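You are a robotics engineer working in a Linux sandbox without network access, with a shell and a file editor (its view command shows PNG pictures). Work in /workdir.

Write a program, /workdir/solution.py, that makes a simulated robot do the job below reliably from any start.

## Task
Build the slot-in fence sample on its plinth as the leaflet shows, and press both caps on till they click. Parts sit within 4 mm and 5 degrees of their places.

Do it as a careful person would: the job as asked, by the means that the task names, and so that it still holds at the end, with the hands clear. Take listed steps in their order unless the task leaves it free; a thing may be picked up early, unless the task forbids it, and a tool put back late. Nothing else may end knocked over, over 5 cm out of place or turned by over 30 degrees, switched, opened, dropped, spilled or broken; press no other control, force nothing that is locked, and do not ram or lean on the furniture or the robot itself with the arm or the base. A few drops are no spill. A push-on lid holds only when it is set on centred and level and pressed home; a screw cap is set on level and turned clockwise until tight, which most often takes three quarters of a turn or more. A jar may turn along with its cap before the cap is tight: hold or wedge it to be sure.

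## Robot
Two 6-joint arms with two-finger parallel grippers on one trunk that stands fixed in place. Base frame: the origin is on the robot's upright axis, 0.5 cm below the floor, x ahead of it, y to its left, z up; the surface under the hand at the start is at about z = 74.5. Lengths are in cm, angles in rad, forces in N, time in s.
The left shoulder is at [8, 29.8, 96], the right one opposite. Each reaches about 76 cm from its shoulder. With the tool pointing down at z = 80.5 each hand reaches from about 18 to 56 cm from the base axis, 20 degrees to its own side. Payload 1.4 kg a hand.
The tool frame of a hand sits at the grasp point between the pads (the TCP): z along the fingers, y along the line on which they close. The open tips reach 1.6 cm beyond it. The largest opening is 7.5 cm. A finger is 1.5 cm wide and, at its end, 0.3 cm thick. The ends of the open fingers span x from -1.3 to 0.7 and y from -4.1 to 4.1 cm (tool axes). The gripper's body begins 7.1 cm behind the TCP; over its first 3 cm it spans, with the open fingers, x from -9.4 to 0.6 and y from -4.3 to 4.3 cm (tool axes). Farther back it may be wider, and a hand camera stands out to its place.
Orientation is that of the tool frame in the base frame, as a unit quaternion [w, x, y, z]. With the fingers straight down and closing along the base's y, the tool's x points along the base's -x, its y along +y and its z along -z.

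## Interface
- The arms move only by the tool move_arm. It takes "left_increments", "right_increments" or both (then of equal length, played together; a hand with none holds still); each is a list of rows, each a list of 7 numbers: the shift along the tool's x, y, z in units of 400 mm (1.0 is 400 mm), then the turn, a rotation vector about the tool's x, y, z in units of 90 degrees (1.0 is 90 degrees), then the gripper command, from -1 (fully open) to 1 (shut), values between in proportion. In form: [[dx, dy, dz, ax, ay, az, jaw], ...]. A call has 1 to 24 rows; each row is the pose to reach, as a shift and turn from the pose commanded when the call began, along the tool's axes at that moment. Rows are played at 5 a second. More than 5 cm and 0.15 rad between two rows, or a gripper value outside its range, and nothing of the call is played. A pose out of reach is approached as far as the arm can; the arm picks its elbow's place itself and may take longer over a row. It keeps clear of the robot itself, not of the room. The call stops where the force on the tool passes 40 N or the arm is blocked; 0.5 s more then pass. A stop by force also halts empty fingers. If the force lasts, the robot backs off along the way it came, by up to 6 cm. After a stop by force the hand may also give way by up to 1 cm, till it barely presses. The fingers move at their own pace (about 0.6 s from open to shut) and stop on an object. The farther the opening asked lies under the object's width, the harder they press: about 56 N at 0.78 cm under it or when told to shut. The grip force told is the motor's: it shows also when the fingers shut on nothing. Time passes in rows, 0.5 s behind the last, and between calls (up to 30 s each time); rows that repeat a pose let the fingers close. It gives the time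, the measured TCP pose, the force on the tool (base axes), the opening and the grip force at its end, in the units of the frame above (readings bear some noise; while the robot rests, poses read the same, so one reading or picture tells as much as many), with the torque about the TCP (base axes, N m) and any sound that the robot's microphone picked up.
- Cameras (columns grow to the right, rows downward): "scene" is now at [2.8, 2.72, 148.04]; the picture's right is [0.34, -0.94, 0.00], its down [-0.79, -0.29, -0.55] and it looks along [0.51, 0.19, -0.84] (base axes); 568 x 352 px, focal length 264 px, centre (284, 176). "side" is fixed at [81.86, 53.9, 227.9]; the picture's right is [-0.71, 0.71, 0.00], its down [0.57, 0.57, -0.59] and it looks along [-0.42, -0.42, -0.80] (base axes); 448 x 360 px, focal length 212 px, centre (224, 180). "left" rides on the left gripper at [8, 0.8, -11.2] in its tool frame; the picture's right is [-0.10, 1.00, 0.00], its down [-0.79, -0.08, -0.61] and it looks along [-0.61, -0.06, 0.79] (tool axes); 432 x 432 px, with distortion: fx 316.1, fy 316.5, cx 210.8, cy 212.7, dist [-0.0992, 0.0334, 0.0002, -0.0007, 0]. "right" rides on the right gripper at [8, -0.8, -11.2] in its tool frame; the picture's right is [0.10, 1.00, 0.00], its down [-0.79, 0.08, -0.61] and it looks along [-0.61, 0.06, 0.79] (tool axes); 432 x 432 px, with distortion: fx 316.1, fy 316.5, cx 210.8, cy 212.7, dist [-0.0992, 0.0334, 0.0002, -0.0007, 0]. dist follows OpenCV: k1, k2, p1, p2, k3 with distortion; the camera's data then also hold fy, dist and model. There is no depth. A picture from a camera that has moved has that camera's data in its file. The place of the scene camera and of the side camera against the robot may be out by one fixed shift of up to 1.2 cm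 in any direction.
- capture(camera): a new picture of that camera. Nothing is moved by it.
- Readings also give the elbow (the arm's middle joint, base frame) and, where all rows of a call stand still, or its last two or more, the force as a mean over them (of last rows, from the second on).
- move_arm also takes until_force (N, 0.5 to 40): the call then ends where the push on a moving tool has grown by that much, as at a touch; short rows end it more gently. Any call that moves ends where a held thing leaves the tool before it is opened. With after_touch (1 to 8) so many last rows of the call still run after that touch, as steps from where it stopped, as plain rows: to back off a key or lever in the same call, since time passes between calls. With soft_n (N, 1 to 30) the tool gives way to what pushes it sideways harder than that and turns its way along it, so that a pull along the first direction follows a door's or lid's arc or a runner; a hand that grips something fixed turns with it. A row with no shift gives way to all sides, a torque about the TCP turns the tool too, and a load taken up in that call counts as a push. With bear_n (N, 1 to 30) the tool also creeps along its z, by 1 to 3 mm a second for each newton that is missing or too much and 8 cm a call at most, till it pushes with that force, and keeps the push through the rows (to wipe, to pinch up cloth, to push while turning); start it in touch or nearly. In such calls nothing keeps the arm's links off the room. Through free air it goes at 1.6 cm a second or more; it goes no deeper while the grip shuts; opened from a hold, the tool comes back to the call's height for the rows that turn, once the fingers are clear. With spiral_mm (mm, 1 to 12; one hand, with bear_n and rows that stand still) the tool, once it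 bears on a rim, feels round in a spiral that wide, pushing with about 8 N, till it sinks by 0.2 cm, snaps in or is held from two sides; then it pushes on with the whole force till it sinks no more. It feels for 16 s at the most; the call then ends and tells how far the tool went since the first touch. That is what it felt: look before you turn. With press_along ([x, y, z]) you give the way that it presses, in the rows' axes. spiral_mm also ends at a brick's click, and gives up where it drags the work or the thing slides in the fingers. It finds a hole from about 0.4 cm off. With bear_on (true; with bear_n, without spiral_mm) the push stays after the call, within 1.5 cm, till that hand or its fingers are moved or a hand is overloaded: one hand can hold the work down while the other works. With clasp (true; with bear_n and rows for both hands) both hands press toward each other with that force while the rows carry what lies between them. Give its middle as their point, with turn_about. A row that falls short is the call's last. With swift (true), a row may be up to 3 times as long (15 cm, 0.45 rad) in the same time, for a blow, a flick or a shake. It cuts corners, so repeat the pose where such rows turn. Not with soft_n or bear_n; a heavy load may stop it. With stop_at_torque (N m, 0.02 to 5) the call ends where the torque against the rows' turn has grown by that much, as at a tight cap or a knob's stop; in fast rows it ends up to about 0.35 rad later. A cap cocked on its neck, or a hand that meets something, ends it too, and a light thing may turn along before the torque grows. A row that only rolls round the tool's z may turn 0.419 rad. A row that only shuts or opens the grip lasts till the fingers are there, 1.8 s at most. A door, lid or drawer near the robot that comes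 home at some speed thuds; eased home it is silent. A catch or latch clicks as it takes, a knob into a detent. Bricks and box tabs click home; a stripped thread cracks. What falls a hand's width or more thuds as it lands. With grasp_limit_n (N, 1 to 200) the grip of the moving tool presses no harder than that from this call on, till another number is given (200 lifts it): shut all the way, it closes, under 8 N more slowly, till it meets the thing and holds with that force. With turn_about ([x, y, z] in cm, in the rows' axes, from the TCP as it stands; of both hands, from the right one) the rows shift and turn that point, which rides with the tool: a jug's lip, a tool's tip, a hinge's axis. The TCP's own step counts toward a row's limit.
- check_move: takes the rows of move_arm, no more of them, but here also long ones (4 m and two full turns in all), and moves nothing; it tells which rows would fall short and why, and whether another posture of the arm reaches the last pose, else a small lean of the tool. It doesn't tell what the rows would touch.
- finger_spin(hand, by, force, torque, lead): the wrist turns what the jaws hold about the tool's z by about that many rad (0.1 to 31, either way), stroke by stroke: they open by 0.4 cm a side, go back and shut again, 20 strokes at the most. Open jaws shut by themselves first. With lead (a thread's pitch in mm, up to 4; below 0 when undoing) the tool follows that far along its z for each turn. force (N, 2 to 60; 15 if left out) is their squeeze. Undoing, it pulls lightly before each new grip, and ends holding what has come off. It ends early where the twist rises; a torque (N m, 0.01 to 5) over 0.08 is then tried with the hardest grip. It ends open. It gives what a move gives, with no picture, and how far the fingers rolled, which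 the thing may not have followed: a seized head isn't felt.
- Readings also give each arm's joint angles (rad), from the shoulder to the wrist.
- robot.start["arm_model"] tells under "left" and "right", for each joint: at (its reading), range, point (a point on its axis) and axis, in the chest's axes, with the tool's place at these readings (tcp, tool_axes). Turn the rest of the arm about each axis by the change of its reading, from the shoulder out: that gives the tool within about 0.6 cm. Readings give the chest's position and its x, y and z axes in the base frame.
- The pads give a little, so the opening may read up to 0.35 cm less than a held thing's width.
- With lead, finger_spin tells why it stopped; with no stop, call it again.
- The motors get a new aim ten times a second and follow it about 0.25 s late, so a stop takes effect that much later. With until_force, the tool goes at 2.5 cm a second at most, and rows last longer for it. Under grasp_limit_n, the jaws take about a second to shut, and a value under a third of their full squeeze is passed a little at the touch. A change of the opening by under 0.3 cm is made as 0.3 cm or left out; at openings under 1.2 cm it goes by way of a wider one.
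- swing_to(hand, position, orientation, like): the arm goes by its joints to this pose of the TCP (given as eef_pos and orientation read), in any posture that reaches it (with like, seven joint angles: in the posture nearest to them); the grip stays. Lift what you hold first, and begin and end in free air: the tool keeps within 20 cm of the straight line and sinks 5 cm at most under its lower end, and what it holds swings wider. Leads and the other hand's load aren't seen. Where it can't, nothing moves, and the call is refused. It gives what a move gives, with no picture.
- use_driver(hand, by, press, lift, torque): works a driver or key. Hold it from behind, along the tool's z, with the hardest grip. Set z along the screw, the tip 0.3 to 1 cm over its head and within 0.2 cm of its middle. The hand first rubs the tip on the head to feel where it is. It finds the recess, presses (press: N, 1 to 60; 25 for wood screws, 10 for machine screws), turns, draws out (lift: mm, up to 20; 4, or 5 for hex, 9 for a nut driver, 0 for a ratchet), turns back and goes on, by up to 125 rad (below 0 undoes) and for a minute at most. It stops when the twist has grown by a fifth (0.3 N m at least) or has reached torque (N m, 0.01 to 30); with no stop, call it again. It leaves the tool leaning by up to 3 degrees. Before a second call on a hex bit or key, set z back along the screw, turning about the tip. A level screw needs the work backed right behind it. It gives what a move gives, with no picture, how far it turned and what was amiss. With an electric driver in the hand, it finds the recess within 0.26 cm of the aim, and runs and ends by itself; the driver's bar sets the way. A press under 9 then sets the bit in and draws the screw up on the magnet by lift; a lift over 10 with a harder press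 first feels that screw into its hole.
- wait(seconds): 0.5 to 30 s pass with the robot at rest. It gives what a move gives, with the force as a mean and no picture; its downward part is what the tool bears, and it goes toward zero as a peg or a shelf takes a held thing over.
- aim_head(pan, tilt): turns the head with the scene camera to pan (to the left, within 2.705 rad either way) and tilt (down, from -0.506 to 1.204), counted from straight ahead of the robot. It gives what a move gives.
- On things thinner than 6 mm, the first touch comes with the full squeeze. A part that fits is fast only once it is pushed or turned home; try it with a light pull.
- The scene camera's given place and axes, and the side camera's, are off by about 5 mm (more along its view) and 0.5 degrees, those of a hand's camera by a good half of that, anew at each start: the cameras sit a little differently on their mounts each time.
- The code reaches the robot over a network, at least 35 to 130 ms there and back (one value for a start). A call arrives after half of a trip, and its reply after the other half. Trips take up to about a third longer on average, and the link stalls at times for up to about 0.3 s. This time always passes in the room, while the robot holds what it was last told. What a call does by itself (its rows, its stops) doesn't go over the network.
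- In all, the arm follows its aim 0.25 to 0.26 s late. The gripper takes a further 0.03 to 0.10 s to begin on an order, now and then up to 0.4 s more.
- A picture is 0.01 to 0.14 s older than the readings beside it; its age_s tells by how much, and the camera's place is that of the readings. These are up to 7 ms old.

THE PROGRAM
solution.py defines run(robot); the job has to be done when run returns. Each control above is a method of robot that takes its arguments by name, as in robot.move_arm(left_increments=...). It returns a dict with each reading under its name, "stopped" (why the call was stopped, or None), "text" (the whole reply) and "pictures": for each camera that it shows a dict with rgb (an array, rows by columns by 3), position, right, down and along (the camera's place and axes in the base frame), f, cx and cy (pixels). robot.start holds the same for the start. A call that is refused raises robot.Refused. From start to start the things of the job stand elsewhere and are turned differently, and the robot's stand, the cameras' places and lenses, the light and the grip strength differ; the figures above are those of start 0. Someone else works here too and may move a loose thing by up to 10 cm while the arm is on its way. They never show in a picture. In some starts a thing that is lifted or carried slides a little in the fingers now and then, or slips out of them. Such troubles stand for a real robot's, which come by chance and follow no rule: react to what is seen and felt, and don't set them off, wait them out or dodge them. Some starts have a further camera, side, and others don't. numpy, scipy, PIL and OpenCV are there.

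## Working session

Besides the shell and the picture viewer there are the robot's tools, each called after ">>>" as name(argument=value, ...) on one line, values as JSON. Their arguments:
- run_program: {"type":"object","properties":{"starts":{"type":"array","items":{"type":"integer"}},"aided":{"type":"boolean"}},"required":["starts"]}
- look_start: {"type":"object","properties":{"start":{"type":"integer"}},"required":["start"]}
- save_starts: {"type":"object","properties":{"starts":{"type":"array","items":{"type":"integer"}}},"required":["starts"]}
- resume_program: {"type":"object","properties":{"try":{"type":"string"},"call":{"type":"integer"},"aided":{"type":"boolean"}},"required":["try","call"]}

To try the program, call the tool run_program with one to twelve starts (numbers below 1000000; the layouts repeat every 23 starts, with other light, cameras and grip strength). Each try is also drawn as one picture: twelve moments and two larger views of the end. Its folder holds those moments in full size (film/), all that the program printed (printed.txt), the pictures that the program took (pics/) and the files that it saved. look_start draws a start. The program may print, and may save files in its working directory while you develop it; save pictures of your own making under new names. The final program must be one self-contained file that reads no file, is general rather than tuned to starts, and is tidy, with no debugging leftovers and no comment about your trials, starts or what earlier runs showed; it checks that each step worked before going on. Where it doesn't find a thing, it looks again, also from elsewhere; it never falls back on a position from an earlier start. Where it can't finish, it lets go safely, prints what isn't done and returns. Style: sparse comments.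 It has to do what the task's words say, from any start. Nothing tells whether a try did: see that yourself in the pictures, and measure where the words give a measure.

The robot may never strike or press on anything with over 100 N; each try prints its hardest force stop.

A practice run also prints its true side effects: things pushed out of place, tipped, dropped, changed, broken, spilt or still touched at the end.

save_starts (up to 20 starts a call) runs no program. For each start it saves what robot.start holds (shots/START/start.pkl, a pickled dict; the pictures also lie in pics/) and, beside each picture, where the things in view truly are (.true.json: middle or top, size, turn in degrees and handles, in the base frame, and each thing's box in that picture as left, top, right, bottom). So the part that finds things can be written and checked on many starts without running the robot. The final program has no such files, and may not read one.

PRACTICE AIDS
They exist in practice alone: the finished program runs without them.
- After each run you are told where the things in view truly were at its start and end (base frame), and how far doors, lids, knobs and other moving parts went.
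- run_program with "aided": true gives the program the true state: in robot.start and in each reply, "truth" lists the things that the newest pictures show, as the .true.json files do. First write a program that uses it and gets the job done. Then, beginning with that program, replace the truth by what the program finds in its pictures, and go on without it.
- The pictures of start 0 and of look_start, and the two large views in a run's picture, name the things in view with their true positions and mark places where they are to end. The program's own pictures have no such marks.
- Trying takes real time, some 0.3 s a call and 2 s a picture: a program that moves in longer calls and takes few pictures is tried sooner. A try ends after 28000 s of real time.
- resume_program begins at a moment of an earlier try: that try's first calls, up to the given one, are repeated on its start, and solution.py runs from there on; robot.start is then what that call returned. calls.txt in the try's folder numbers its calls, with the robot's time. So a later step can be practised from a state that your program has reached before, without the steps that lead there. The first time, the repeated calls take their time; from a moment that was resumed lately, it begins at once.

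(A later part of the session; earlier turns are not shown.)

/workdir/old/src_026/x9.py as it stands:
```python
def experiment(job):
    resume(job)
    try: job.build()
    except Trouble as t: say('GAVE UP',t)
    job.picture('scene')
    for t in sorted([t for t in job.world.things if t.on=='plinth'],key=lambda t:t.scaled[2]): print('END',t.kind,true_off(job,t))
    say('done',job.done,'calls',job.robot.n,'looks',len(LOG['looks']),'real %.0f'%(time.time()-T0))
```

>>> run_program(starts=[20,21,22,23,24,25,26,35], aided=true)

```text
start 20: the program ran to its end; ended at 816 s after 346 calls; force stops 0; side effects: none; picture: runs/035_start20/film.png
truly, at the start (base frame, cm): fence plinth middle [53.2, 24.0, 76.1], turned -81.0 degrees; grooved post middle [57.3, 47.8, 84.6], turned -83.0 degrees; grooved post middle [70.9, 3.1, 84.6], turned -79.0 degrees; fence rail middle [27.2, 48.2, 74.3], turned -87.0 degrees; larch slat middle [38.1, -6.7, 74.9], turned -96.0 degrees; larch slat middle [32.5, 50.1, 74.9], turned -78.0 degrees; larch slat middle [63.0, -8.5, 74.9], turned -89.0 degrees; teal slat middle [44.7, 56.4, 74.9], turned -79.0 degrees; larch slat middle [49.0, 56.6, 74.9], turned -76.0 degrees; fence rail middle [52.9, -7.1, 74.3], turned -74.0 degrees; pyramid cap middle [34.3, 26.0, 74.5], turned -82.0 degrees; pyramid cap middle [36.9, 16.9, 74.5], turned -73.0 degrees
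truly, at the end (base frame, cm): fence plinth middle [53.2, 24.0, 76.1], turned -81.0 degrees; grooved post middle [51.5, 34.8, 87.3], turned -81.0 degrees; grooved post middle [55.0, 13.3, 87.3], turned -81.0 degrees; fence rail middle [27.2, 48.2, 74.3], turned -87.0 degrees; larch slat middle [38.1, -6.7, 74.9], turned -96.0 degrees; larch slat middle [32.5, 50.1, 74.9], turned -78.0 degrees; larch slat middle [63.0, -8.5, 74.9], turned -89.0 degrees; teal slat middle [44.7, 56.4, 74.9], turned -79.0 degrees; larch slat middle [49.0, 56.6, 74.9], turned -76.0 degrees; fence rail middle [52.9, -7.1, 74.3], turned -74.0 degrees; pyramid cap middle [55.0, 13.3, 98.8], turned -81.0 degrees; pyramid cap middle [51.5, 34.8, 98.8], turned -80.0 degrees
drop cap [-20.  -8.  24.]
T2: -
drop cap [-1. -5. 29.]
T2: -
T2: cap lay badly in hand
drop cap [  2. -17.   9.]
T3: -
drop cap [ 6.  2. 40.]
T3: -
T3: there is no way to take cap
done 4 calls 346 looks 87 real 827

start 21: the program ran to its end; ended at 682 s after 307 calls; force stops 0; side effects: none; picture: runs/035_start21/film.png
truly, at the start (base frame, cm): fence plinth middle [53.1, 16.0, 75.6], turned -89.0 degrees; grooved post middle [64.2, 42.6, 83.7], turned -60.0 degrees; grooved post middle [72.5, -11.8, 83.7], turned -70.0 degrees; fence rail middle [45.3, 48.6, 73.9], turned -91.0 degrees; larch slat middle [35.8, -11.6, 74.5], turned -94.0 degrees; larch slat middle [36.3, 44.8, 74.5], turned -116.0 degrees; larch slat middle [60.9, -16.4, 74.5], turned -49.0 degrees; teal slat middle [53.1, 45.8, 74.5], turned -84.0 degrees; larch slat middle [57.9, 47.0, 74.5], turned -86.0 degrees; fence rail middle [48.0, -21.2, 73.9], turned -91.0 degrees; pyramid cap middle [37.9, 18.9, 74.1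], turned -89.0 degrees; pyramid cap middle [42.1, 6.0, 74.1], turned -112.0 degrees; fence sample leaflet middle [72.9, 15.8, 86.1], turned -88.0 degrees
truly, at the end (base frame, cm): fence plinth middle [53.1, 16.0, 75.6], turned -89.0 degrees; grooved post middle [52.8, 26.2, 86.2], turned -89.0 degrees; grooved post middle [53.3, 5.7, 86.2], turned -89.0 degrees; fence rail middle [45.3, 48.6, 73.9], turned -91.0 degrees; larch slat middle [35.8, -11.6, 74.5], turned -94.0 degrees; larch slat middle [36.3, 44.8, 74.5], turned -116.0 degrees; larch slat middle [60.9, -16.4, 74.5], turned -49.0 degrees; teal slat middle [53.1, 45.8, 74.5], turned -84.0 degrees; larch slat middle [57.9, 47.0, 74.5], turned -86.0 degrees; fence rail middle [48.0, -21.2, 73.9], turned -91.0 degrees; pyramid cap middle [53.3, 5.7, 97.2], turned -89.0 degrees; pyramid cap middle [52.8, 26.2, 97.2], turned -90.0 degrees
drop cap [ 3. -6. 19.]
T2: -
drop cap [-15. -16.  12.]
T2: -
T2: cap lay badly in hand
drop cap [-13. -19.  16.]
T3: -
drop cap [  5. -26.  19.]
T3: -
done 4 calls 307 looks 72 real 701

start 22: the program ran to its end; ended at 822 s after 330 calls; force stops 0; side effects: none; picture: runs/035_start22/film.png
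truly, at the start (base frame, cm): fence plinth middle [57.2, 12.8, 77.3], turned -83.0 degrees; grooved post middle [72.0, 40.4, 86.2], turned -64.0 degrees; grooved post middle [64.2, -20.1, 86.2], turned -59.0 degrees; fence rail middle [54.2, 43.6, 75.4], turned -81.0 degrees; larch slat middle [44.8, -25.2, 76.0], turned -97.0 degrees; larch slat middle [33.3, 39.2, 76.0], turned -79.0 degrees; larch slat middle [54.0, -21.9, 76.0], turned -105.0 degrees; teal slat middle [64.3, 44.1, 76.0], turned -86.0 degrees; larch slat middle [59.7, 42.8, 76.0], turned -90.0 degrees; fence rail middle [38.3, -15.5, 75.4], turned -94.0 degrees; pyramid cap middle [43.1, 15.9, 75.6], turned -89.0 degrees; pyramid cap middle [41.1, 7.7, 75.6], turned -54.0 degrees
truly, at the end (base frame, cm): fence plinth middle [57.2, 12.8, 77.3], turned -83.0 degrees; grooved post middle [55.7, 24.1, 89.0], turned -83.0 degrees; grooved post middle [58.6, 1.5, 89.0], turned -83.0 degrees; fence rail middle [54.2, 43.6, 75.4], turned -81.0 degrees; larch slat middle [44.8, -25.2, 76.0], turned -97.0 degrees; larch slat middle [33.2, 39.3, 76.0], turned -80.0 degrees; larch slat middle [54.0, -21.9, 76.0], turned -105.0 degrees; teal slat middle [64.3, 44.1, 76.0], turned -86.0 degrees; larch slat middle [59.7, 42.8, 76.0], turned -90.0 degrees; fence rail middle [38.3, -15.5, 75.4], turned -94.0 degrees; pyramid cap middle [55.7, 24.1, 101.1], turned 97.0 degrees; pyramid cap middle [56.0, 14.4, 78.1], turned -100.0 degrees
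drop cap [-10.  -5.  39.]
T2: -
drop cap [-8. -1. 32.]
T2: -
T2: there is no way to take cap
T2: there is no way to take cap
T3: there is no way to take cap
T3: there is no way to take cap
T3: there is no way to take cap
T3: there is no way to take cap
T3: there is no way to take cap
T3: there is no way to take cap
T3: there is no way to take cap
T3: there is no way to take cap
GAVE UP there is no way to take the cap
done 3 calls 330 looks 90 real 801

start 23: the program ran to its end; ended at 963 s after 415 calls; force stops 0; side effects: none; picture: runs/035_start23/film.png
truly, at the start (base frame, cm): fence plinth middle [53.3, 24.2, 77.2], turned -76.0 degrees; grooved post middle [53.1, 55.9, 85.7], turned -74.0 degrees; grooved post middle [61.6, -1.1, 85.7], turned -93.0 degrees; fence rail middle [35.7, 51.8, 75.4], turned -75.0 degrees; larch slat middle [38.4, -7.5, 76.0], turned -94.0 degrees; larch slat middle [21.1, 42.3, 76.0], turned -49.0 degrees; larch slat middle [57.0, -5.5, 76.0], turned -76.0 degrees; teal slat middle [41.3, 51.5, 76.0], turned -85.0 degrees; larch slat middle [45.7, 58.6, 76.0], turned -79.0 degrees; fence rail middle [51.9, -10.5, 75.4], turned -83.0 degrees; pyramid cap middle [36.6, 24.5, 75.6], turned -101.0 degrees; pyramid cap middle [41.7, 14.3, 75.6], turned -83.0 degrees; fence sample leaflet middle [70.4, 33.5, 86.8], turned -73.0 degrees
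truly, at the end (base frame, cm): fence plinth middle [53.3, 24.2, 77.2], turned -76.0 degrees; grooved post middle [50.8, 34.8, 88.4], turned -76.0 degrees; grooved post middle [55.9, 13.6, 88.4], turned -76.0 degrees; fence rail middle [35.7, 51.8, 75.4], turned -75.0 degrees; larch slat middle [38.4, -7.5, 76.0], turned -94.0 degrees; larch slat middle [29.2, 36.9, 76.0], turned -49.0 degrees; larch slat middle [57.3, -5.4, 76.0], turned -79.0 degrees; teal slat middle [41.3, 51.5, 76.0], turned -85.0 degrees; larch slat middle [45.7, 58.6, 76.0], turned -79.0 degrees; fence rail middle [51.9, -10.5, 75.4], turned -83.0 degrees; pyramid cap middle [55.9, 13.6, 99.9], turned 104.0 degrees; pyramid cap middle [50.8, 34.8, 99.9], turned -76.0 degrees
drop cap [-1. -5. 19.]
T2: -
T2: cap is not where it was thought
T2: there is no way to take cap
drop cap [-10.  -1.  28.]
T2: -
T3: there is no way to take cap
T3: cap is not where it was
drop cap [ 25. -19.  25.]
T3: -
drop cap [ -6. -17.  15.]
T3: -
done 4 calls 415 looks 110 real 960

start 24: the program ran to its end; ended at 775 s after 312 calls; force stops 0; side effects: none; picture: runs/035_start24/film.png
truly, at the start (base frame, cm): fence plinth middle [55.8, 17.4, 76.3], turned -68.0 degrees; grooved post middle [68.7, 45.1, 84.7], turned -69.0 degrees; grooved post middle [63.3, -4.2, 84.7], turned -60.0 degrees; fence rail middle [41.0, 45.5, 74.5], turned -81.0 degrees; larch slat middle [38.3, -5.9, 75.1], turned -109.0 degrees; larch slat middle [34.3, 43.2, 75.1], turned -84.0 degrees; larch slat middle [56.8, -15.0, 75.1], turned -78.0 degrees; teal slat middle [47.1, 50.4, 75.1], turned -93.0 degrees; larch slat middle [56.4, 46.6, 75.1], turned -91.0 degrees; fence rail middle [51.6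, -16.2, 74.5], turned -87.0 degrees; pyramid cap middle [37.5, 16.3, 74.7], turned -83.0 degrees; pyramid cap middle [40.8, 8.1, 74.7], turned -98.0 degrees
truly, at the end (base frame, cm): fence plinth middle [55.8, 17.4, 76.3], turned -68.0 degrees; grooved post middle [51.8, 27.4, 87.3], turned -68.0 degrees; grooved post middle [59.8, 7.5, 87.3], turned -68.0 degrees; fence rail middle [41.0, 45.5, 74.5], turned -81.0 degrees; larch slat middle [38.2, -5.9, 75.1], turned -109.0 degrees; larch slat middle [34.3, 43.2, 75.1], turned -84.0 degrees; larch slat middle [56.8, -15.0, 75.1], turned -78.0 degrees; teal slat middle [47.1, 50.4, 75.1], turned -93.0 degrees; larch slat middle [56.4, 46.6, 75.1], turned -91.0 degrees; fence rail middle [51.6, -16.2, 74.5], turned -87.0 degrees; pyramid cap middle [54.8, 20.7, 77.0], turned -163.0 degrees; pyramid cap middle [51.8, 27.4, 98.6], turned -66.0 degrees
drop cap [ -2. -10.  23.]
T2: -
drop cap [ 10. -18.  11.]
T2: -
drop cap [ 20. -18.   9.]
T3: -
drop cap [ -5. -17.  22.]
T3: -
T3: there is no way to take cap
T3: there is no way to take cap
T3: there is no way to take cap
T3: there is no way to take cap
T3: there is no way to take cap
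T3: there is no way to take cap
GAVE UP there is no way to take the cap
done 3 calls 312 looks 83 real 742

start 25: the program ran to its end; ended at 665 s after 264 calls; force stops 0; side effects: none; picture: runs/035_start25/film.png
truly, at the start (base frame, cm): fence plinth middle [54.1, 25.4, 76.3], turned -78.0 degrees; grooved post middle [56.6, 54.6, 84.8], turned -96.0 degrees; grooved post middle [74.5, 4.8, 84.8], turned -57.0 degrees; fence rail middle [28.1, 37.1, 74.5], turned -70.0 degrees; larch slat middle [49.2, -1.4, 75.1], turned -72.0 degrees; larch slat middle [35.0, 53.6, 75.1], turned -74.0 degrees; larch slat middle [58.4, -7.8, 75.1], turned -71.0 degrees; teal slat middle [44.3, 55.6, 75.1], turned -76.0 degrees; larch slat middle [48.3, 57.7, 75.1], turned -71.0 degrees; fence rail middle [38.1, -4.7, 74.5], turned -91.0 degrees; pyramid cap middle [41.6, 32.3, 74.7], turned -92.0 degrees; pyramid cap middle [37.1, 21.4, 74.7], turned -75.0 degrees
truly, at the end (base frame, cm): fence plinth middle [54.1, 25.4, 76.3], turned -78.0 degrees; grooved post middle [51.7, 36.1, 87.4], turned -78.0 degrees; grooved post middle [56.4, 14.8, 87.4], turned -78.0 degrees; fence rail middle [28.1, 37.1, 74.5], turned -70.0 degrees; larch slat middle [49.2, -1.4, 75.1], turned -72.0 degrees; larch slat middle [35.0, 53.6, 75.1], turned -74.0 degrees; larch slat middle [58.4, -7.8, 75.1], turned -71.0 degrees; teal slat middle [44.3, 55.6, 75.1], turned -76.0 degrees; larch slat middle [48.3, 57.7, 75.1], turned -71.0 degrees; fence rail middle [38.1, -4.7, 74.5], turned -91.0 degrees; pyramid cap middle [51.7, 36.1, 98.9], turned -77.0 degrees; pyramid cap middle [57.5, 25.0, 77.0], turned -151.0 degrees
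drop cap [-0.  3. 27.]
T3: -
T3: there is no way to take cap
T3: there is no way to take cap
T3: there is no way to take cap
T3: there is no way to take cap
T3: there is no way to take cap
T3: there is no way to take cap
T3: there is no way to take cap
GAVE UP there is no way to take the cap
done 3 calls 264 looks 73 real 637

start 26: the program ran to its end; ended at 549 s after 233 calls; force stops 0; side effects: none; picture: runs/035_start26/film.png
truly, at the start (base frame, cm): fence plinth middle [56.4, 16.2, 76.5], turned -78.0 degrees; grooved post middle [62.2, 40.4, 85.5], turned -122.0 degrees; grooved post middle [62.3, -7.2, 85.5], turned -80.0 degrees; fence rail middle [45.0, 47.5, 74.5], turned -86.0 degrees; larch slat middle [40.6, -7.4, 75.2], turned -52.0 degrees; larch slat middle [27.4, 31.5, 75.2], turned -120.0 degrees; larch slat middle [57.5, -15.5, 75.2], turned -85.0 degrees; teal slat middle [50.3, 48.8, 75.2], turned -80.0 degrees; larch slat middle [55.9, 47.4, 75.2], turned -84.0 degrees; fence rail middle [50.8, -18.2, 74.5], turned -84.0 degrees; pyramid cap middle [42.5, 22.7, 74.7], turned -100.0 degrees; pyramid cap middle [43.7, 7.6, 74.7], turned -74.0 degrees
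truly, at the end (base frame, cm): fence plinth middle [56.4, 16.2, 76.5], turned -78.0 degrees; grooved post middle [53.8, 27.5, 88.4], turned -78.0 degrees; grooved post middle [58.9, 4.9, 88.4], turned -78.0 degrees; fence rail middle [45.0, 47.5, 74.5], turned -86.0 degrees; larch slat middle [40.6, -7.4, 75.2], turned -52.0 degrees; larch slat middle [27.4, 31.5, 75.2], turned -120.0 degrees; larch slat middle [57.5, -15.5, 75.2], turned -85.0 degrees; teal slat middle [50.3, 48.8, 75.2], turned -80.0 degrees; larch slat middle [55.9, 47.4, 75.2], turned -84.0 degrees; fence rail middle [50.8, -18.2, 74.5], turned -84.0 degrees; pyramid cap middle [53.8, 27.5, 100.6], turned -78.0 degrees; pyramid cap middle [67.1, -12.0, 74.6], turned -101.0 degrees
drop cap [19.  6. 30.]
T3: -
T3: there is no way to take cap
T3: there is no way to take cap
T3: there is no way to take cap
T3: there is no way to take cap
T3: there is no way to take cap
T3: there is no way to take cap
T3: there is no way to take cap
GAVE UP there is no way to take the cap
done 3 calls 233 looks 62 real 578

start 35: the program ran to its end; ended at 673 s after 281 calls; force stops 0; side effects: none; picture: runs/035_start35/film.png
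truly, at the start (base frame, cm): fence plinth middle [56.0, 20.3, 75.9], turned -80.0 degrees; grooved post middle [56.2, 54.9, 84.0], turned -78.0 degrees; grooved post middle [67.0, -2.8, 84.0], turned -46.0 degrees; fence rail middle [37.9, 48.5, 74.2], turned -78.0 degrees; larch slat middle [51.5, -14.8, 74.7], turned -90.0 degrees; larch slat middle [32.5, 37.5, 74.7], turned -97.0 degrees; larch slat middle [60.8, -11.9, 74.7], turned -93.0 degrees; teal slat middle [40.6, 56.0, 74.7], turned -78.0 degrees; larch slat middle [49.2, 47.7, 74.7], turned -80.0 degrees; fence rail middle [38.6, -3.2, 74.2], turned -69.0 degrees; pyramid cap middle [39.3, 21.1, 74.3], turned -75.0 degrees; pyramid cap middle [43.9, 12.1, 74.3], turned -58.0 degrees; fence sample leaflet middle [72.5, 29.1, 86.1], turned -76.0 degrees
truly, at the end (base frame, cm): fence plinth middle [56.0, 20.3, 75.9], turned -80.0 degrees; grooved post middle [54.3, 30.5, 86.5], turned -80.0 degrees; grooved post middle [57.7, 10.1, 86.5], turned -80.0 degrees; fence rail middle [37.9, 48.5, 74.2], turned -78.0 degrees; larch slat middle [51.5, -14.8, 74.7], turned -90.0 degrees; larch slat middle [32.5, 37.5, 74.7], turned -97.0 degrees; larch slat middle [60.8, -11.9, 74.7], turned -93.0 degrees; teal slat middle [40.6, 56.0, 74.7], turned -78.0 degrees; larch slat middle [49.2, 47.7, 74.7], turned -80.0 degrees; fence rail middle [38.6, -3.2, 74.2], turned -69.0 degrees; pyramid cap middle [48.6, 13.2, 74.3], turned 20.0 degrees; pyramid cap middle [54.3, 30.5, 97.4], turned -79.0 degrees
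drop cap [-0. -1. 26.]
T2: -
T2: there is no way to take cap
T2: there is no way to take cap
drop cap [-10.  -0.  27.]
T2: -
T3: there is no way to take cap
T3: there is no way to take cap
T3: there is no way to take cap
T3: there is no way to take cap
T3: there is no way to take cap
T3: there is no way to take cap
T3: there is no way to take cap
T3: there is no way to take cap
GAVE UP there is no way to take the cap
done 3 calls 281 looks 74 real 685
```

```bash
cd /workdir && ls && wc -l src/*.py && cat tools/build.sh && cat src/x9.py && ls runs | tail -12
```

```text
__pycache__
old
pics
runs
shots
solution.py
src
start0
tools
v
   198 src/a_geo.py
   239 src/b_world.py
   437 src/c_sight.py
   272 src/d_motion.py
   271 src/e_skill.py
   173 src/f_find.py
   302 src/g_job.py
    20 src/x10.py
    34 src/x11.py
    35 src/x12.py
    14 src/x3.py
    73 src/x4.py
    41 src/x5.py
     8 src/x6.py
    12 src/x7.py
    13 src/x8.py
     8 src/x9.py
    84 src/z_dev.py
  2234 total
#!/bin/bash
# build.sh [experiment file [checkpoint]]: no argument builds the final program
cd /workdir; if [ -z "$1" ]; then cat src/[a-g]_*.py | grep -v '# DEV$' > solution.py; else cat src/[a-g]_*.py src/z_dev.py "$1" > solution.py; fi
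if [ -n "$2" ]; then python -c "
import base64,zlib,pickle,sys
b=open('runs/$2.pkl','rb').read(); print('\nSAVED=%r'%base64.b64encode(zlib.compress(b))); print('call',pickle.loads(b)['n'],file=sys.stderr)" >> solution.py; fi
python -m py_compile solution.py && wc -l solution.py
def experiment(job):
    resume(job)
    try: job.build()
    except Trouble as t: say('GAVE UP',t)
    job.insist(job.clear_away)
    job.picture('scene')
    for t in sorted([t for t in job.world.things if t.on=='plinth'],key=lambda t:t.scaled[2]): print('END',t.kind,true_off(job,t))
    say('done',job.done,'calls',job.robot.n,'looks',len(LOG['looks']),'real %.0f'%(time.time()-T0))
034_start16
034_start17
034_start18
034_start19
035_start20
035_start21
035_start22
035_start23
035_start24
035_start25
035_start26
035_start35
```

```bash
cd /workdir && cat src/g_job.py
```

```text
# ---------------------------------------------------------------- the job

POST_MIDDLE = SOCKET_FLOOR + POST_LENGTH / 2
HEIGHTS = np.array([BAR_THICK if kind == 'rail' else SLAT_HEIGHT for kind in STACK])
LEVELS = SOCKET_FLOOR + FOOT + np.cumsum(HEIGHTS) - HEIGHTS / 2
PLACES = ([('post', np.array([x, 0, POST_MIDDLE])) for x in span(SOCKET_X)] + list(zip(STACK, LEVELS[:, None] * UP))
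          + [('cap', np.array([x, 0, POST_TOP - CAP_DEPTH + CAP_HEIGHT / 2])) for x in span(SOCKET_X)])
# Ways in. Each row: tilt along and across the plinth (degrees), the low corner's shift toward its two walls, its depth.
POST_ENTRY = [(9, 9, -.5, -.5, -.8), (9, 9, -.5, -.5, .7), (9, 9, .6, .6, .9), (4, 4, .6, .6, 1.1), (0, 0, .5, .5, 1.3),
              (0, 0, 0, 0, 2.6)]
BAR_ENTRY = [(5, 22, -.4, -.7, -.8), (5, 22, -.4, -.7, .8), (5, 22, .25, -.7, .8), (0, 22, .25, -.7, .8),
             (0, 22, 0, .45, .8), (0, 14, 0, .55, .8), (0, 0, 0, .55, 1.), (0, 0, 0, -.35, 1.4), (0, 0, 0, 0, 1.5)]
CAP_ENTRY = [(10, 10, -.5, -.5, -.7), (10, 10, -.5, -.5, .6), (10, 10, 1.1, 1.1, .7), (4, 4, 1.1, 1.1, .7), (0, 0, .9, .9, .7),
             (0, 0, 0, 0, .7)]
GENTLY = .8
TRIES = 10
SEATED_DOUBT = np.array([.1, .1, .15, .01, .01, .01])
POST_PLAY = np.array([.03, .03, .001, .003, .003, .008])


class Fitting:
    """A way into a close fit: tilted, so that one corner dips in first, leans on its walls and guides the rest."""

    def __init__(self, world, kind, mouth, spin, low):
        self.world, self.kind, self.mouth, self.spin, self.low = world, kind, mouth, pose(R=turn(2, spin)), np.r_[low, 0.]
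        self.entry = {'post': POST_ENTRY, 'cap': CAP_ENTRY}.get(kind, BAR_ENTRY)

    def at(self, pitch=0., roll=0., along=0., across=0., depth=0.):
        half = (SHAPES[self.kind].half + BEVEL * (self.kind != 'cap')) * self.world.size
        corner, shift = self.low * half, self.low * [along, across, 0] * (-1 if self.kind == 'cap' else 1)
        lean = turn(1, deg(pitch) * self.low[0]) @ turn(0, -deg(roll) * self.low[1])
        return self.mouth() @ pose(corner + shift - depth * UP, lean) @ pose(half * UP - corner) @ self.spin

    def above(self, height=0.):
        return shifted(self.at(*self.entry[0]), height * UP)

    def depth(self, thing):
        """How deep the highest corner of the part's underside is in; none at all if the part is beside its place."""
        corners = grid(span(1), span(1), [-1]) * thing.shape.half * self.world.size
        miss = apply(inv(self.at()) @ self.world.place(thing), corners) - corners
        return -miss[:, 2].max() if abs(miss[:, :2]).max() < 1.6 else 0.


class Builder(Keeper):
    def __init__(self, robot):
        super().__init__(robot)
        self.done, self.part = 0, None

    def slot(self, level):
        """The pose midway between the posts at a height."""
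        w = self.world
        a, b = (apply(w.place(post), w.size * (level - POST_MIDDLE) * UP) for post in self.posts())
        return pose((a + b) / 2, turn(2, heading(b - a)))

    def bring(self, thing, fittings, depths):
        """Fetches a part and holds it over its place. Gives the fitting chosen, and the arm's postures along it."""
        w = self.world
        courses = [[f.above(1.7)] + [f.at(*f.entry[k]) for k in (1, 2, 4)] + [f.at(depth=d) for d in depths] for f in fittings]
        if thing.on not in SIDE:
            thing.failures_when_taken = thing.failures
            self.fetch(thing, courses)
        hand, k = thing.on, self.best_course(thing, courses)
        if k is None:
            self.put_down(thing)
            raise Trouble(f'the {thing.kind} lay badly in the hand')
        ahead = solve(hand, self.tool_for(thing, np.array(courses[k])))[0]
        Q, room = w.reach(hand, self.tool_for(thing, fittings[k].above(np.linspace([4.7], 1.7, 7))))
        high = Q[(room >= 0).argmax()]
        self.make_way(OTHER[hand], [high, *ahead])
        self.go(hand, high, 2.)
        self.body.line(hand, self.tool_for(thing, fittings[k].above(.5)))
        print('low', fittings[k].low, 'grip', thing.on, inv(w.local(thing))[:3, 2:].T.ravel())  # DEV
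        return fittings[k], ahead

    def watch(self, thing, mouth, views, ahead):
        """Looks from one side after another till it is well known where the part is over its place."""
        w, eye, seen = self.world, OTHER[thing.on], False
        w.loosen(thing, HELD_DOUBT, .4)
        for post in self.posts():
            w.loosen(post, POST_PLAY)
        before = inv(mouth()) @ w.place(thing)  # DEV
        for points, side, distance in views(SIDE[eye]):
            try:
                self.face(eye, apply(mouth(), points * w.size), mouth()[:3, :3] @ side, distance,
                          spread=.25, own=[thing, w.plinth, *self.posts()], others=ahead)
            except NoViewpoint:
                continue
            view = self.glance(eye)
            seen |= bool(view.found and self.spot(view, thing))
            doubt = w.spread(lambda x: (inv(w.place(w.plinth, x)) @ w.place(thing, x))[..., :3, 3]).max()
            print('  obs', seen, '%.2f' % doubt, off(self, thing, mouth() @ before)); before = inv(mouth()) @ w.place(thing)  # DEV
            if seen and doubt < .08:
                return
        if not seen or doubt > .3:
            raise Trouble(f'the {thing.kind} is not made out over its place')

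    def enter(self, thing, fitting):
        path = [self.tool_for(thing, fitting.at(*row)) for row in fitting.entry for _ in range(2)]
        self.body.line(thing.on, path[0], step=.6)
        print('  start', off(self, thing, fitting.above()))  # DEV
        self.body.line(thing.on, *path[2:], step=.6, push=GENTLY)

    def insert(self, thing, mouth, spins, depths, views, need):
        """Gets a part into the mouth of its place, deeper than `need`, while the other hand's camera watches."""
        w = self.world
        fittings = [Fitting(w, thing.kind, mouth, spin, low) for spin in spins for low in grid((1, -1), (1, -1))]
        fitting, ahead = self.bring(thing, fittings, depths)
        self.watch(thing, mouth, views, ahead)
        self.enter(thing, fitting)
        print('  entered %.2f' % fitting.depth(thing), off(self, thing, fitting.at()))  # DEV
        w.loosen(thing, HELD_DOUBT / 2)
        for post in self.posts():
            w.loosen(post, 2 * POST_PLAY)
        astray = self.glance(OTHER[thing.on]).fit(thing) is False and thing.kind not in STACK
        print('DEPTH', thing.kind, '%.2f' % fitting.depth(thing), off(self, thing, fitting.at()), near(self, thing))  # DEV
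        if astray or fitting.depth(thing) < need:
            raise Trouble(f'the {thing.kind} did not go in')
        return fitting

    def set_post(self, post, where):
        w = self.world

        def mouth():
            return w.place(w.plinth) @ pose(w.size * np.array([where[0], 0, SOCKET_TOP]))

        def views(eye):
            return [(grid((-2, 2), (-2, 2), (-2, 2, 6)), side, 21) for side in ([-.7 * eye, -.7, .6], [0, -1, .8], [-eye, 0, .8])]

        fitting, hand = self.insert(post, mouth, (0, np.pi), [w.size * (SOCKET_TOP - SOCKET_FLOOR)], views, 1.3), post.on
        w.put(post, 'plinth', fitting.spin, [.05, .05, .03, .003, .003, .012], where)
        self.let_go(hand)

    def slide_in(self, bar, where):
        w, body = self.world, self.body

        def views(eye):
            points = grid(-eye * np.array([12, 8, -9]), (-2, 2), (-3, 3))
            return [(points, [-eye, 0, .7], 29), (points, [-.7 * eye, -1, .5], 27), (points[:8], [0, -1, 0], 20)]

        def tool(above):
            return self.tool_for(bar, self.slot(where[2] + above / w.size) @ fitting.spin)

        depth = w.size * (POST_TOP + bar.shape.half[2] + BEVEL - where[2])
        fitting, hand = self.insert(bar, lambda: self.slot(POST_TOP), (0, np.pi), np.linspace(0, depth - 2.2, 3), views, .6), bar.on
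        height = depth - fitting.depth(bar)
        for _ in range(8):
            goal = max(height - 4.5, 1.2)
            body.line(hand, tool(goal), step=1.1, push=GENTLY / 2)
            height = depth - fitting.depth(bar)
            print('down %.2f %.2f' % (height, goal), off(self, bar, fitting.at(depth=depth - goal)))  # DEV
            if height < 2. and goal < 1.3:
                break
            if height > goal + 1.:  # More push would only wedge it.
                body.settle(hand, tool(height), push=0.)
        if height > 3.:
            raise Trouble(f'the {bar.kind} stuck in the grooves')
        w.put(bar, 'plinth', fitting.spin, [.1, .07, .03, .02, .003, .004], where)
        self.let_go(hand, .7)

    def press(self, hand, T):
        """Presses down ever harder till a click is heard."""
        body, q, force = self.body, solve(hand, T)[0], 0
        with contextlib.suppress(Trouble):
            while force < 45 and not body.clicks:
                body.follow(hand, [q] * 3, push=force + np.array([2, 4, 6]))
                force += 6
                print('  press', force, body.reply[hand + '_wrist_force'], body.clicks, off(self, self.part, T @ self.world.local(self.part)))  # DEV
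            body.follow(hand, [q] * 6, push=np.linspace(force, 0, 7)[1:])
        if not body.clicks:
            raise Trouble('the cap has not clicked')

    def press_cap(self, cap, where):
        w, post = self.world, self.posts()[int(where[0] > 0)]

        def mouth():
            return w.place(post) @ pose(w.size * POST_LENGTH / 2 * UP) @ inv(post.at)

        def views(eye):
            points = grid((-2.5, 2.5), (-2.5, 2.5), (-4, 0, 2))
            return [(points, side, 17) for side in ([-eye, -.2, .3], [0, -1, .3])]

        fitting, hand = self.insert(cap, mouth, QUARTER * np.arange(4), [w.size * CAP_DEPTH], views, .2), cap.on
        self.press(hand, self.tool_for(cap, fitting.at(depth=w.size * CAP_DEPTH)))
        w.put(cap, 'plinth', fitting.spin, [.15, .15, .1, .01, .01, .02], where)
        self.let_go(hand)

    def seated(self, thing):
        """Looks at a part from the front. True: it is in its place. False: it is near it. None: it is not there."""
        w, hand = self.world, nearer_hand(self.world.place(thing)[:3, 3])
        self.park(OTHER[hand])
        for post in self.posts():
            w.loosen(post, 2 * POST_PLAY)
        view = self.close_up(hand, thing, w.place(w.plinth)[:3, :3] @ [0, -1, .7])
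        for doubt, need in ((SEATED_DOUBT, .6), (8 * SEATED_DOUBT, .8)):
            if view.fit_moved(thing, doubt, need=need):
                if thing.kind == 'post' and view.grooves(thing) < -.4:
                    w.x[thing.slot][5] += QUARTER
                far, turned = gap(w.local(thing), shifted(thing.at, w.size * thing.scaled))
                print('SEATED', thing.kind, need, off(self, thing, w.place(w.plinth) @ shifted(thing.at, w.size * thing.scaled)), true_off(self, thing), getattr(view, 'groove', ''))  # DEV
                return bool(far < .4 and turned < deg(5))
        return None

    def lose(self, thing):
        """A part that slips out right over its place may have fallen into it."""
        w, where = self.world, PLACES[self.done][1]
        T = inv(w.place(w.plinth)) @ w.place(thing)
        thing.on = None
        if norm(T[:2, 3] - w.size * where[:2]) < 2:
            w.put(thing, 'plinth', pose(R=turn(2, QUARTER * round(heading(T[:3, 0]) / QUARTER))), SEATED_DOUBT, where)

    def choose(self, kind, where):
        """The part to put in next: the one in hand, unless that grip keeps failing, or else the handiest on the table."""
        w = self.world
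        for thing in [t for t in w.things if t.on in SIDE]:
            if thing.failures < thing.failures_when_taken + 2:
                return thing
            self.put_down(thing)
        self.sweep()
        for thing in self.missing(kind):
            self.trace(thing)
        if not self.loose(kind):
            raise Trouble(f'no {kind} is found')
        goal = np.zeros(3) if kind in STACK else apply(w.place(w.plinth), where)
        return min(self.loose(kind), key=lambda t: norm((w.place(t)[:3, 3] - goal)[:2]) + 100 * (t.failures // 3) * (kind != 'post'))

    def fill(self, kind, where):
        """Puts a part in its place. One that was left there and sits badly is taken out and put in anew."""
        self.survey()
        if not self.world.plinth.on:
            raise Trouble('the plinth is not found')
        if self.part and self.part.on == 'plinth':
            seated = self.seated(self.part)
            if seated and (kind != 'cap' or self.body.clicks):
                return
            if kind == 'cap' and self.body.clicks:
                raise Trouble('the cap has clicked but is not seen in its place')
            if seated is None:
                self.part.on = None
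                self.survey()
        if not (self.part and self.part.on == 'plinth'):
            self.part = self.choose(kind, where)
        if self.part.on == 'table':
            self.inspect(self.part)
        {'post': self.set_post, 'cap': self.press_cap}.get(kind, self.slide_in)(self.part, where)
        if not self.seated(self.part):
            raise Trouble(f'the {kind} is not in its place')

    def get_ready(self):
        if 'SAVED' in globals(): return  # DEV
        w = self.world
        self.park(*SIDE)
        w.forget()
        self.backdrop = None
        self.survey()
        if not w.plinth.on:
            self.robot.aim_head(pan=self.rng.uniform(-.2, .7), tilt=self.rng.uniform(.8, 1.1))
            raise Trouble('the plinth is not found')
        for hand in SIDE:
            self.calibrate(hand)
        if not self.picture('scene').fit(w.plinth, need=.8):
            raise Trouble('the plinth has been moved')

    def insist(self, step, *arguments):
        """Does a step, and after each mishap sorts things out and tries again."""
        for _ in range(TRIES):
            try:
                return step(*arguments)
            except Trouble as trouble:
                last = trouble
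                say('T%d:' % self.done, str(trouble).replace('the ', '')[:70]); print('TROUBLE', trouble)  # DEV
            if self.part:
                self.part.failures += 1
            with contextlib.suppress(Trouble):
                self.recover()
        raise last

    def build(self):
        self.insist(self.get_ready)
        checkpoint(self, 'p%d' % self.done)  # DEV
        for kind, where in PLACES[self.done:]:
            self.part, self.body.clicks = None, 0
            self.insist(self.fill, kind, where)
            self.done += 1
            checkpoint(self, 'p%d' % self.done)  # DEV

    def clear_away(self):
        for hand in SIDE:
            if self.world.held(hand):
                self.put_down(self.world.held(hand))
        self.park(*SIDE)


def run(robot):
    builder = Builder(robot)
    try:
        builder.build()
    except Trouble as trouble:
        print(f'Stopped, because {trouble}. Not put in:', ', '.join(kind for kind, _ in PLACES[builder.done:]))
    try:
        builder.insist(builder.clear_away)
    except Trouble as trouble:
        print(f'The hands are not clear, because {trouble}.')
```

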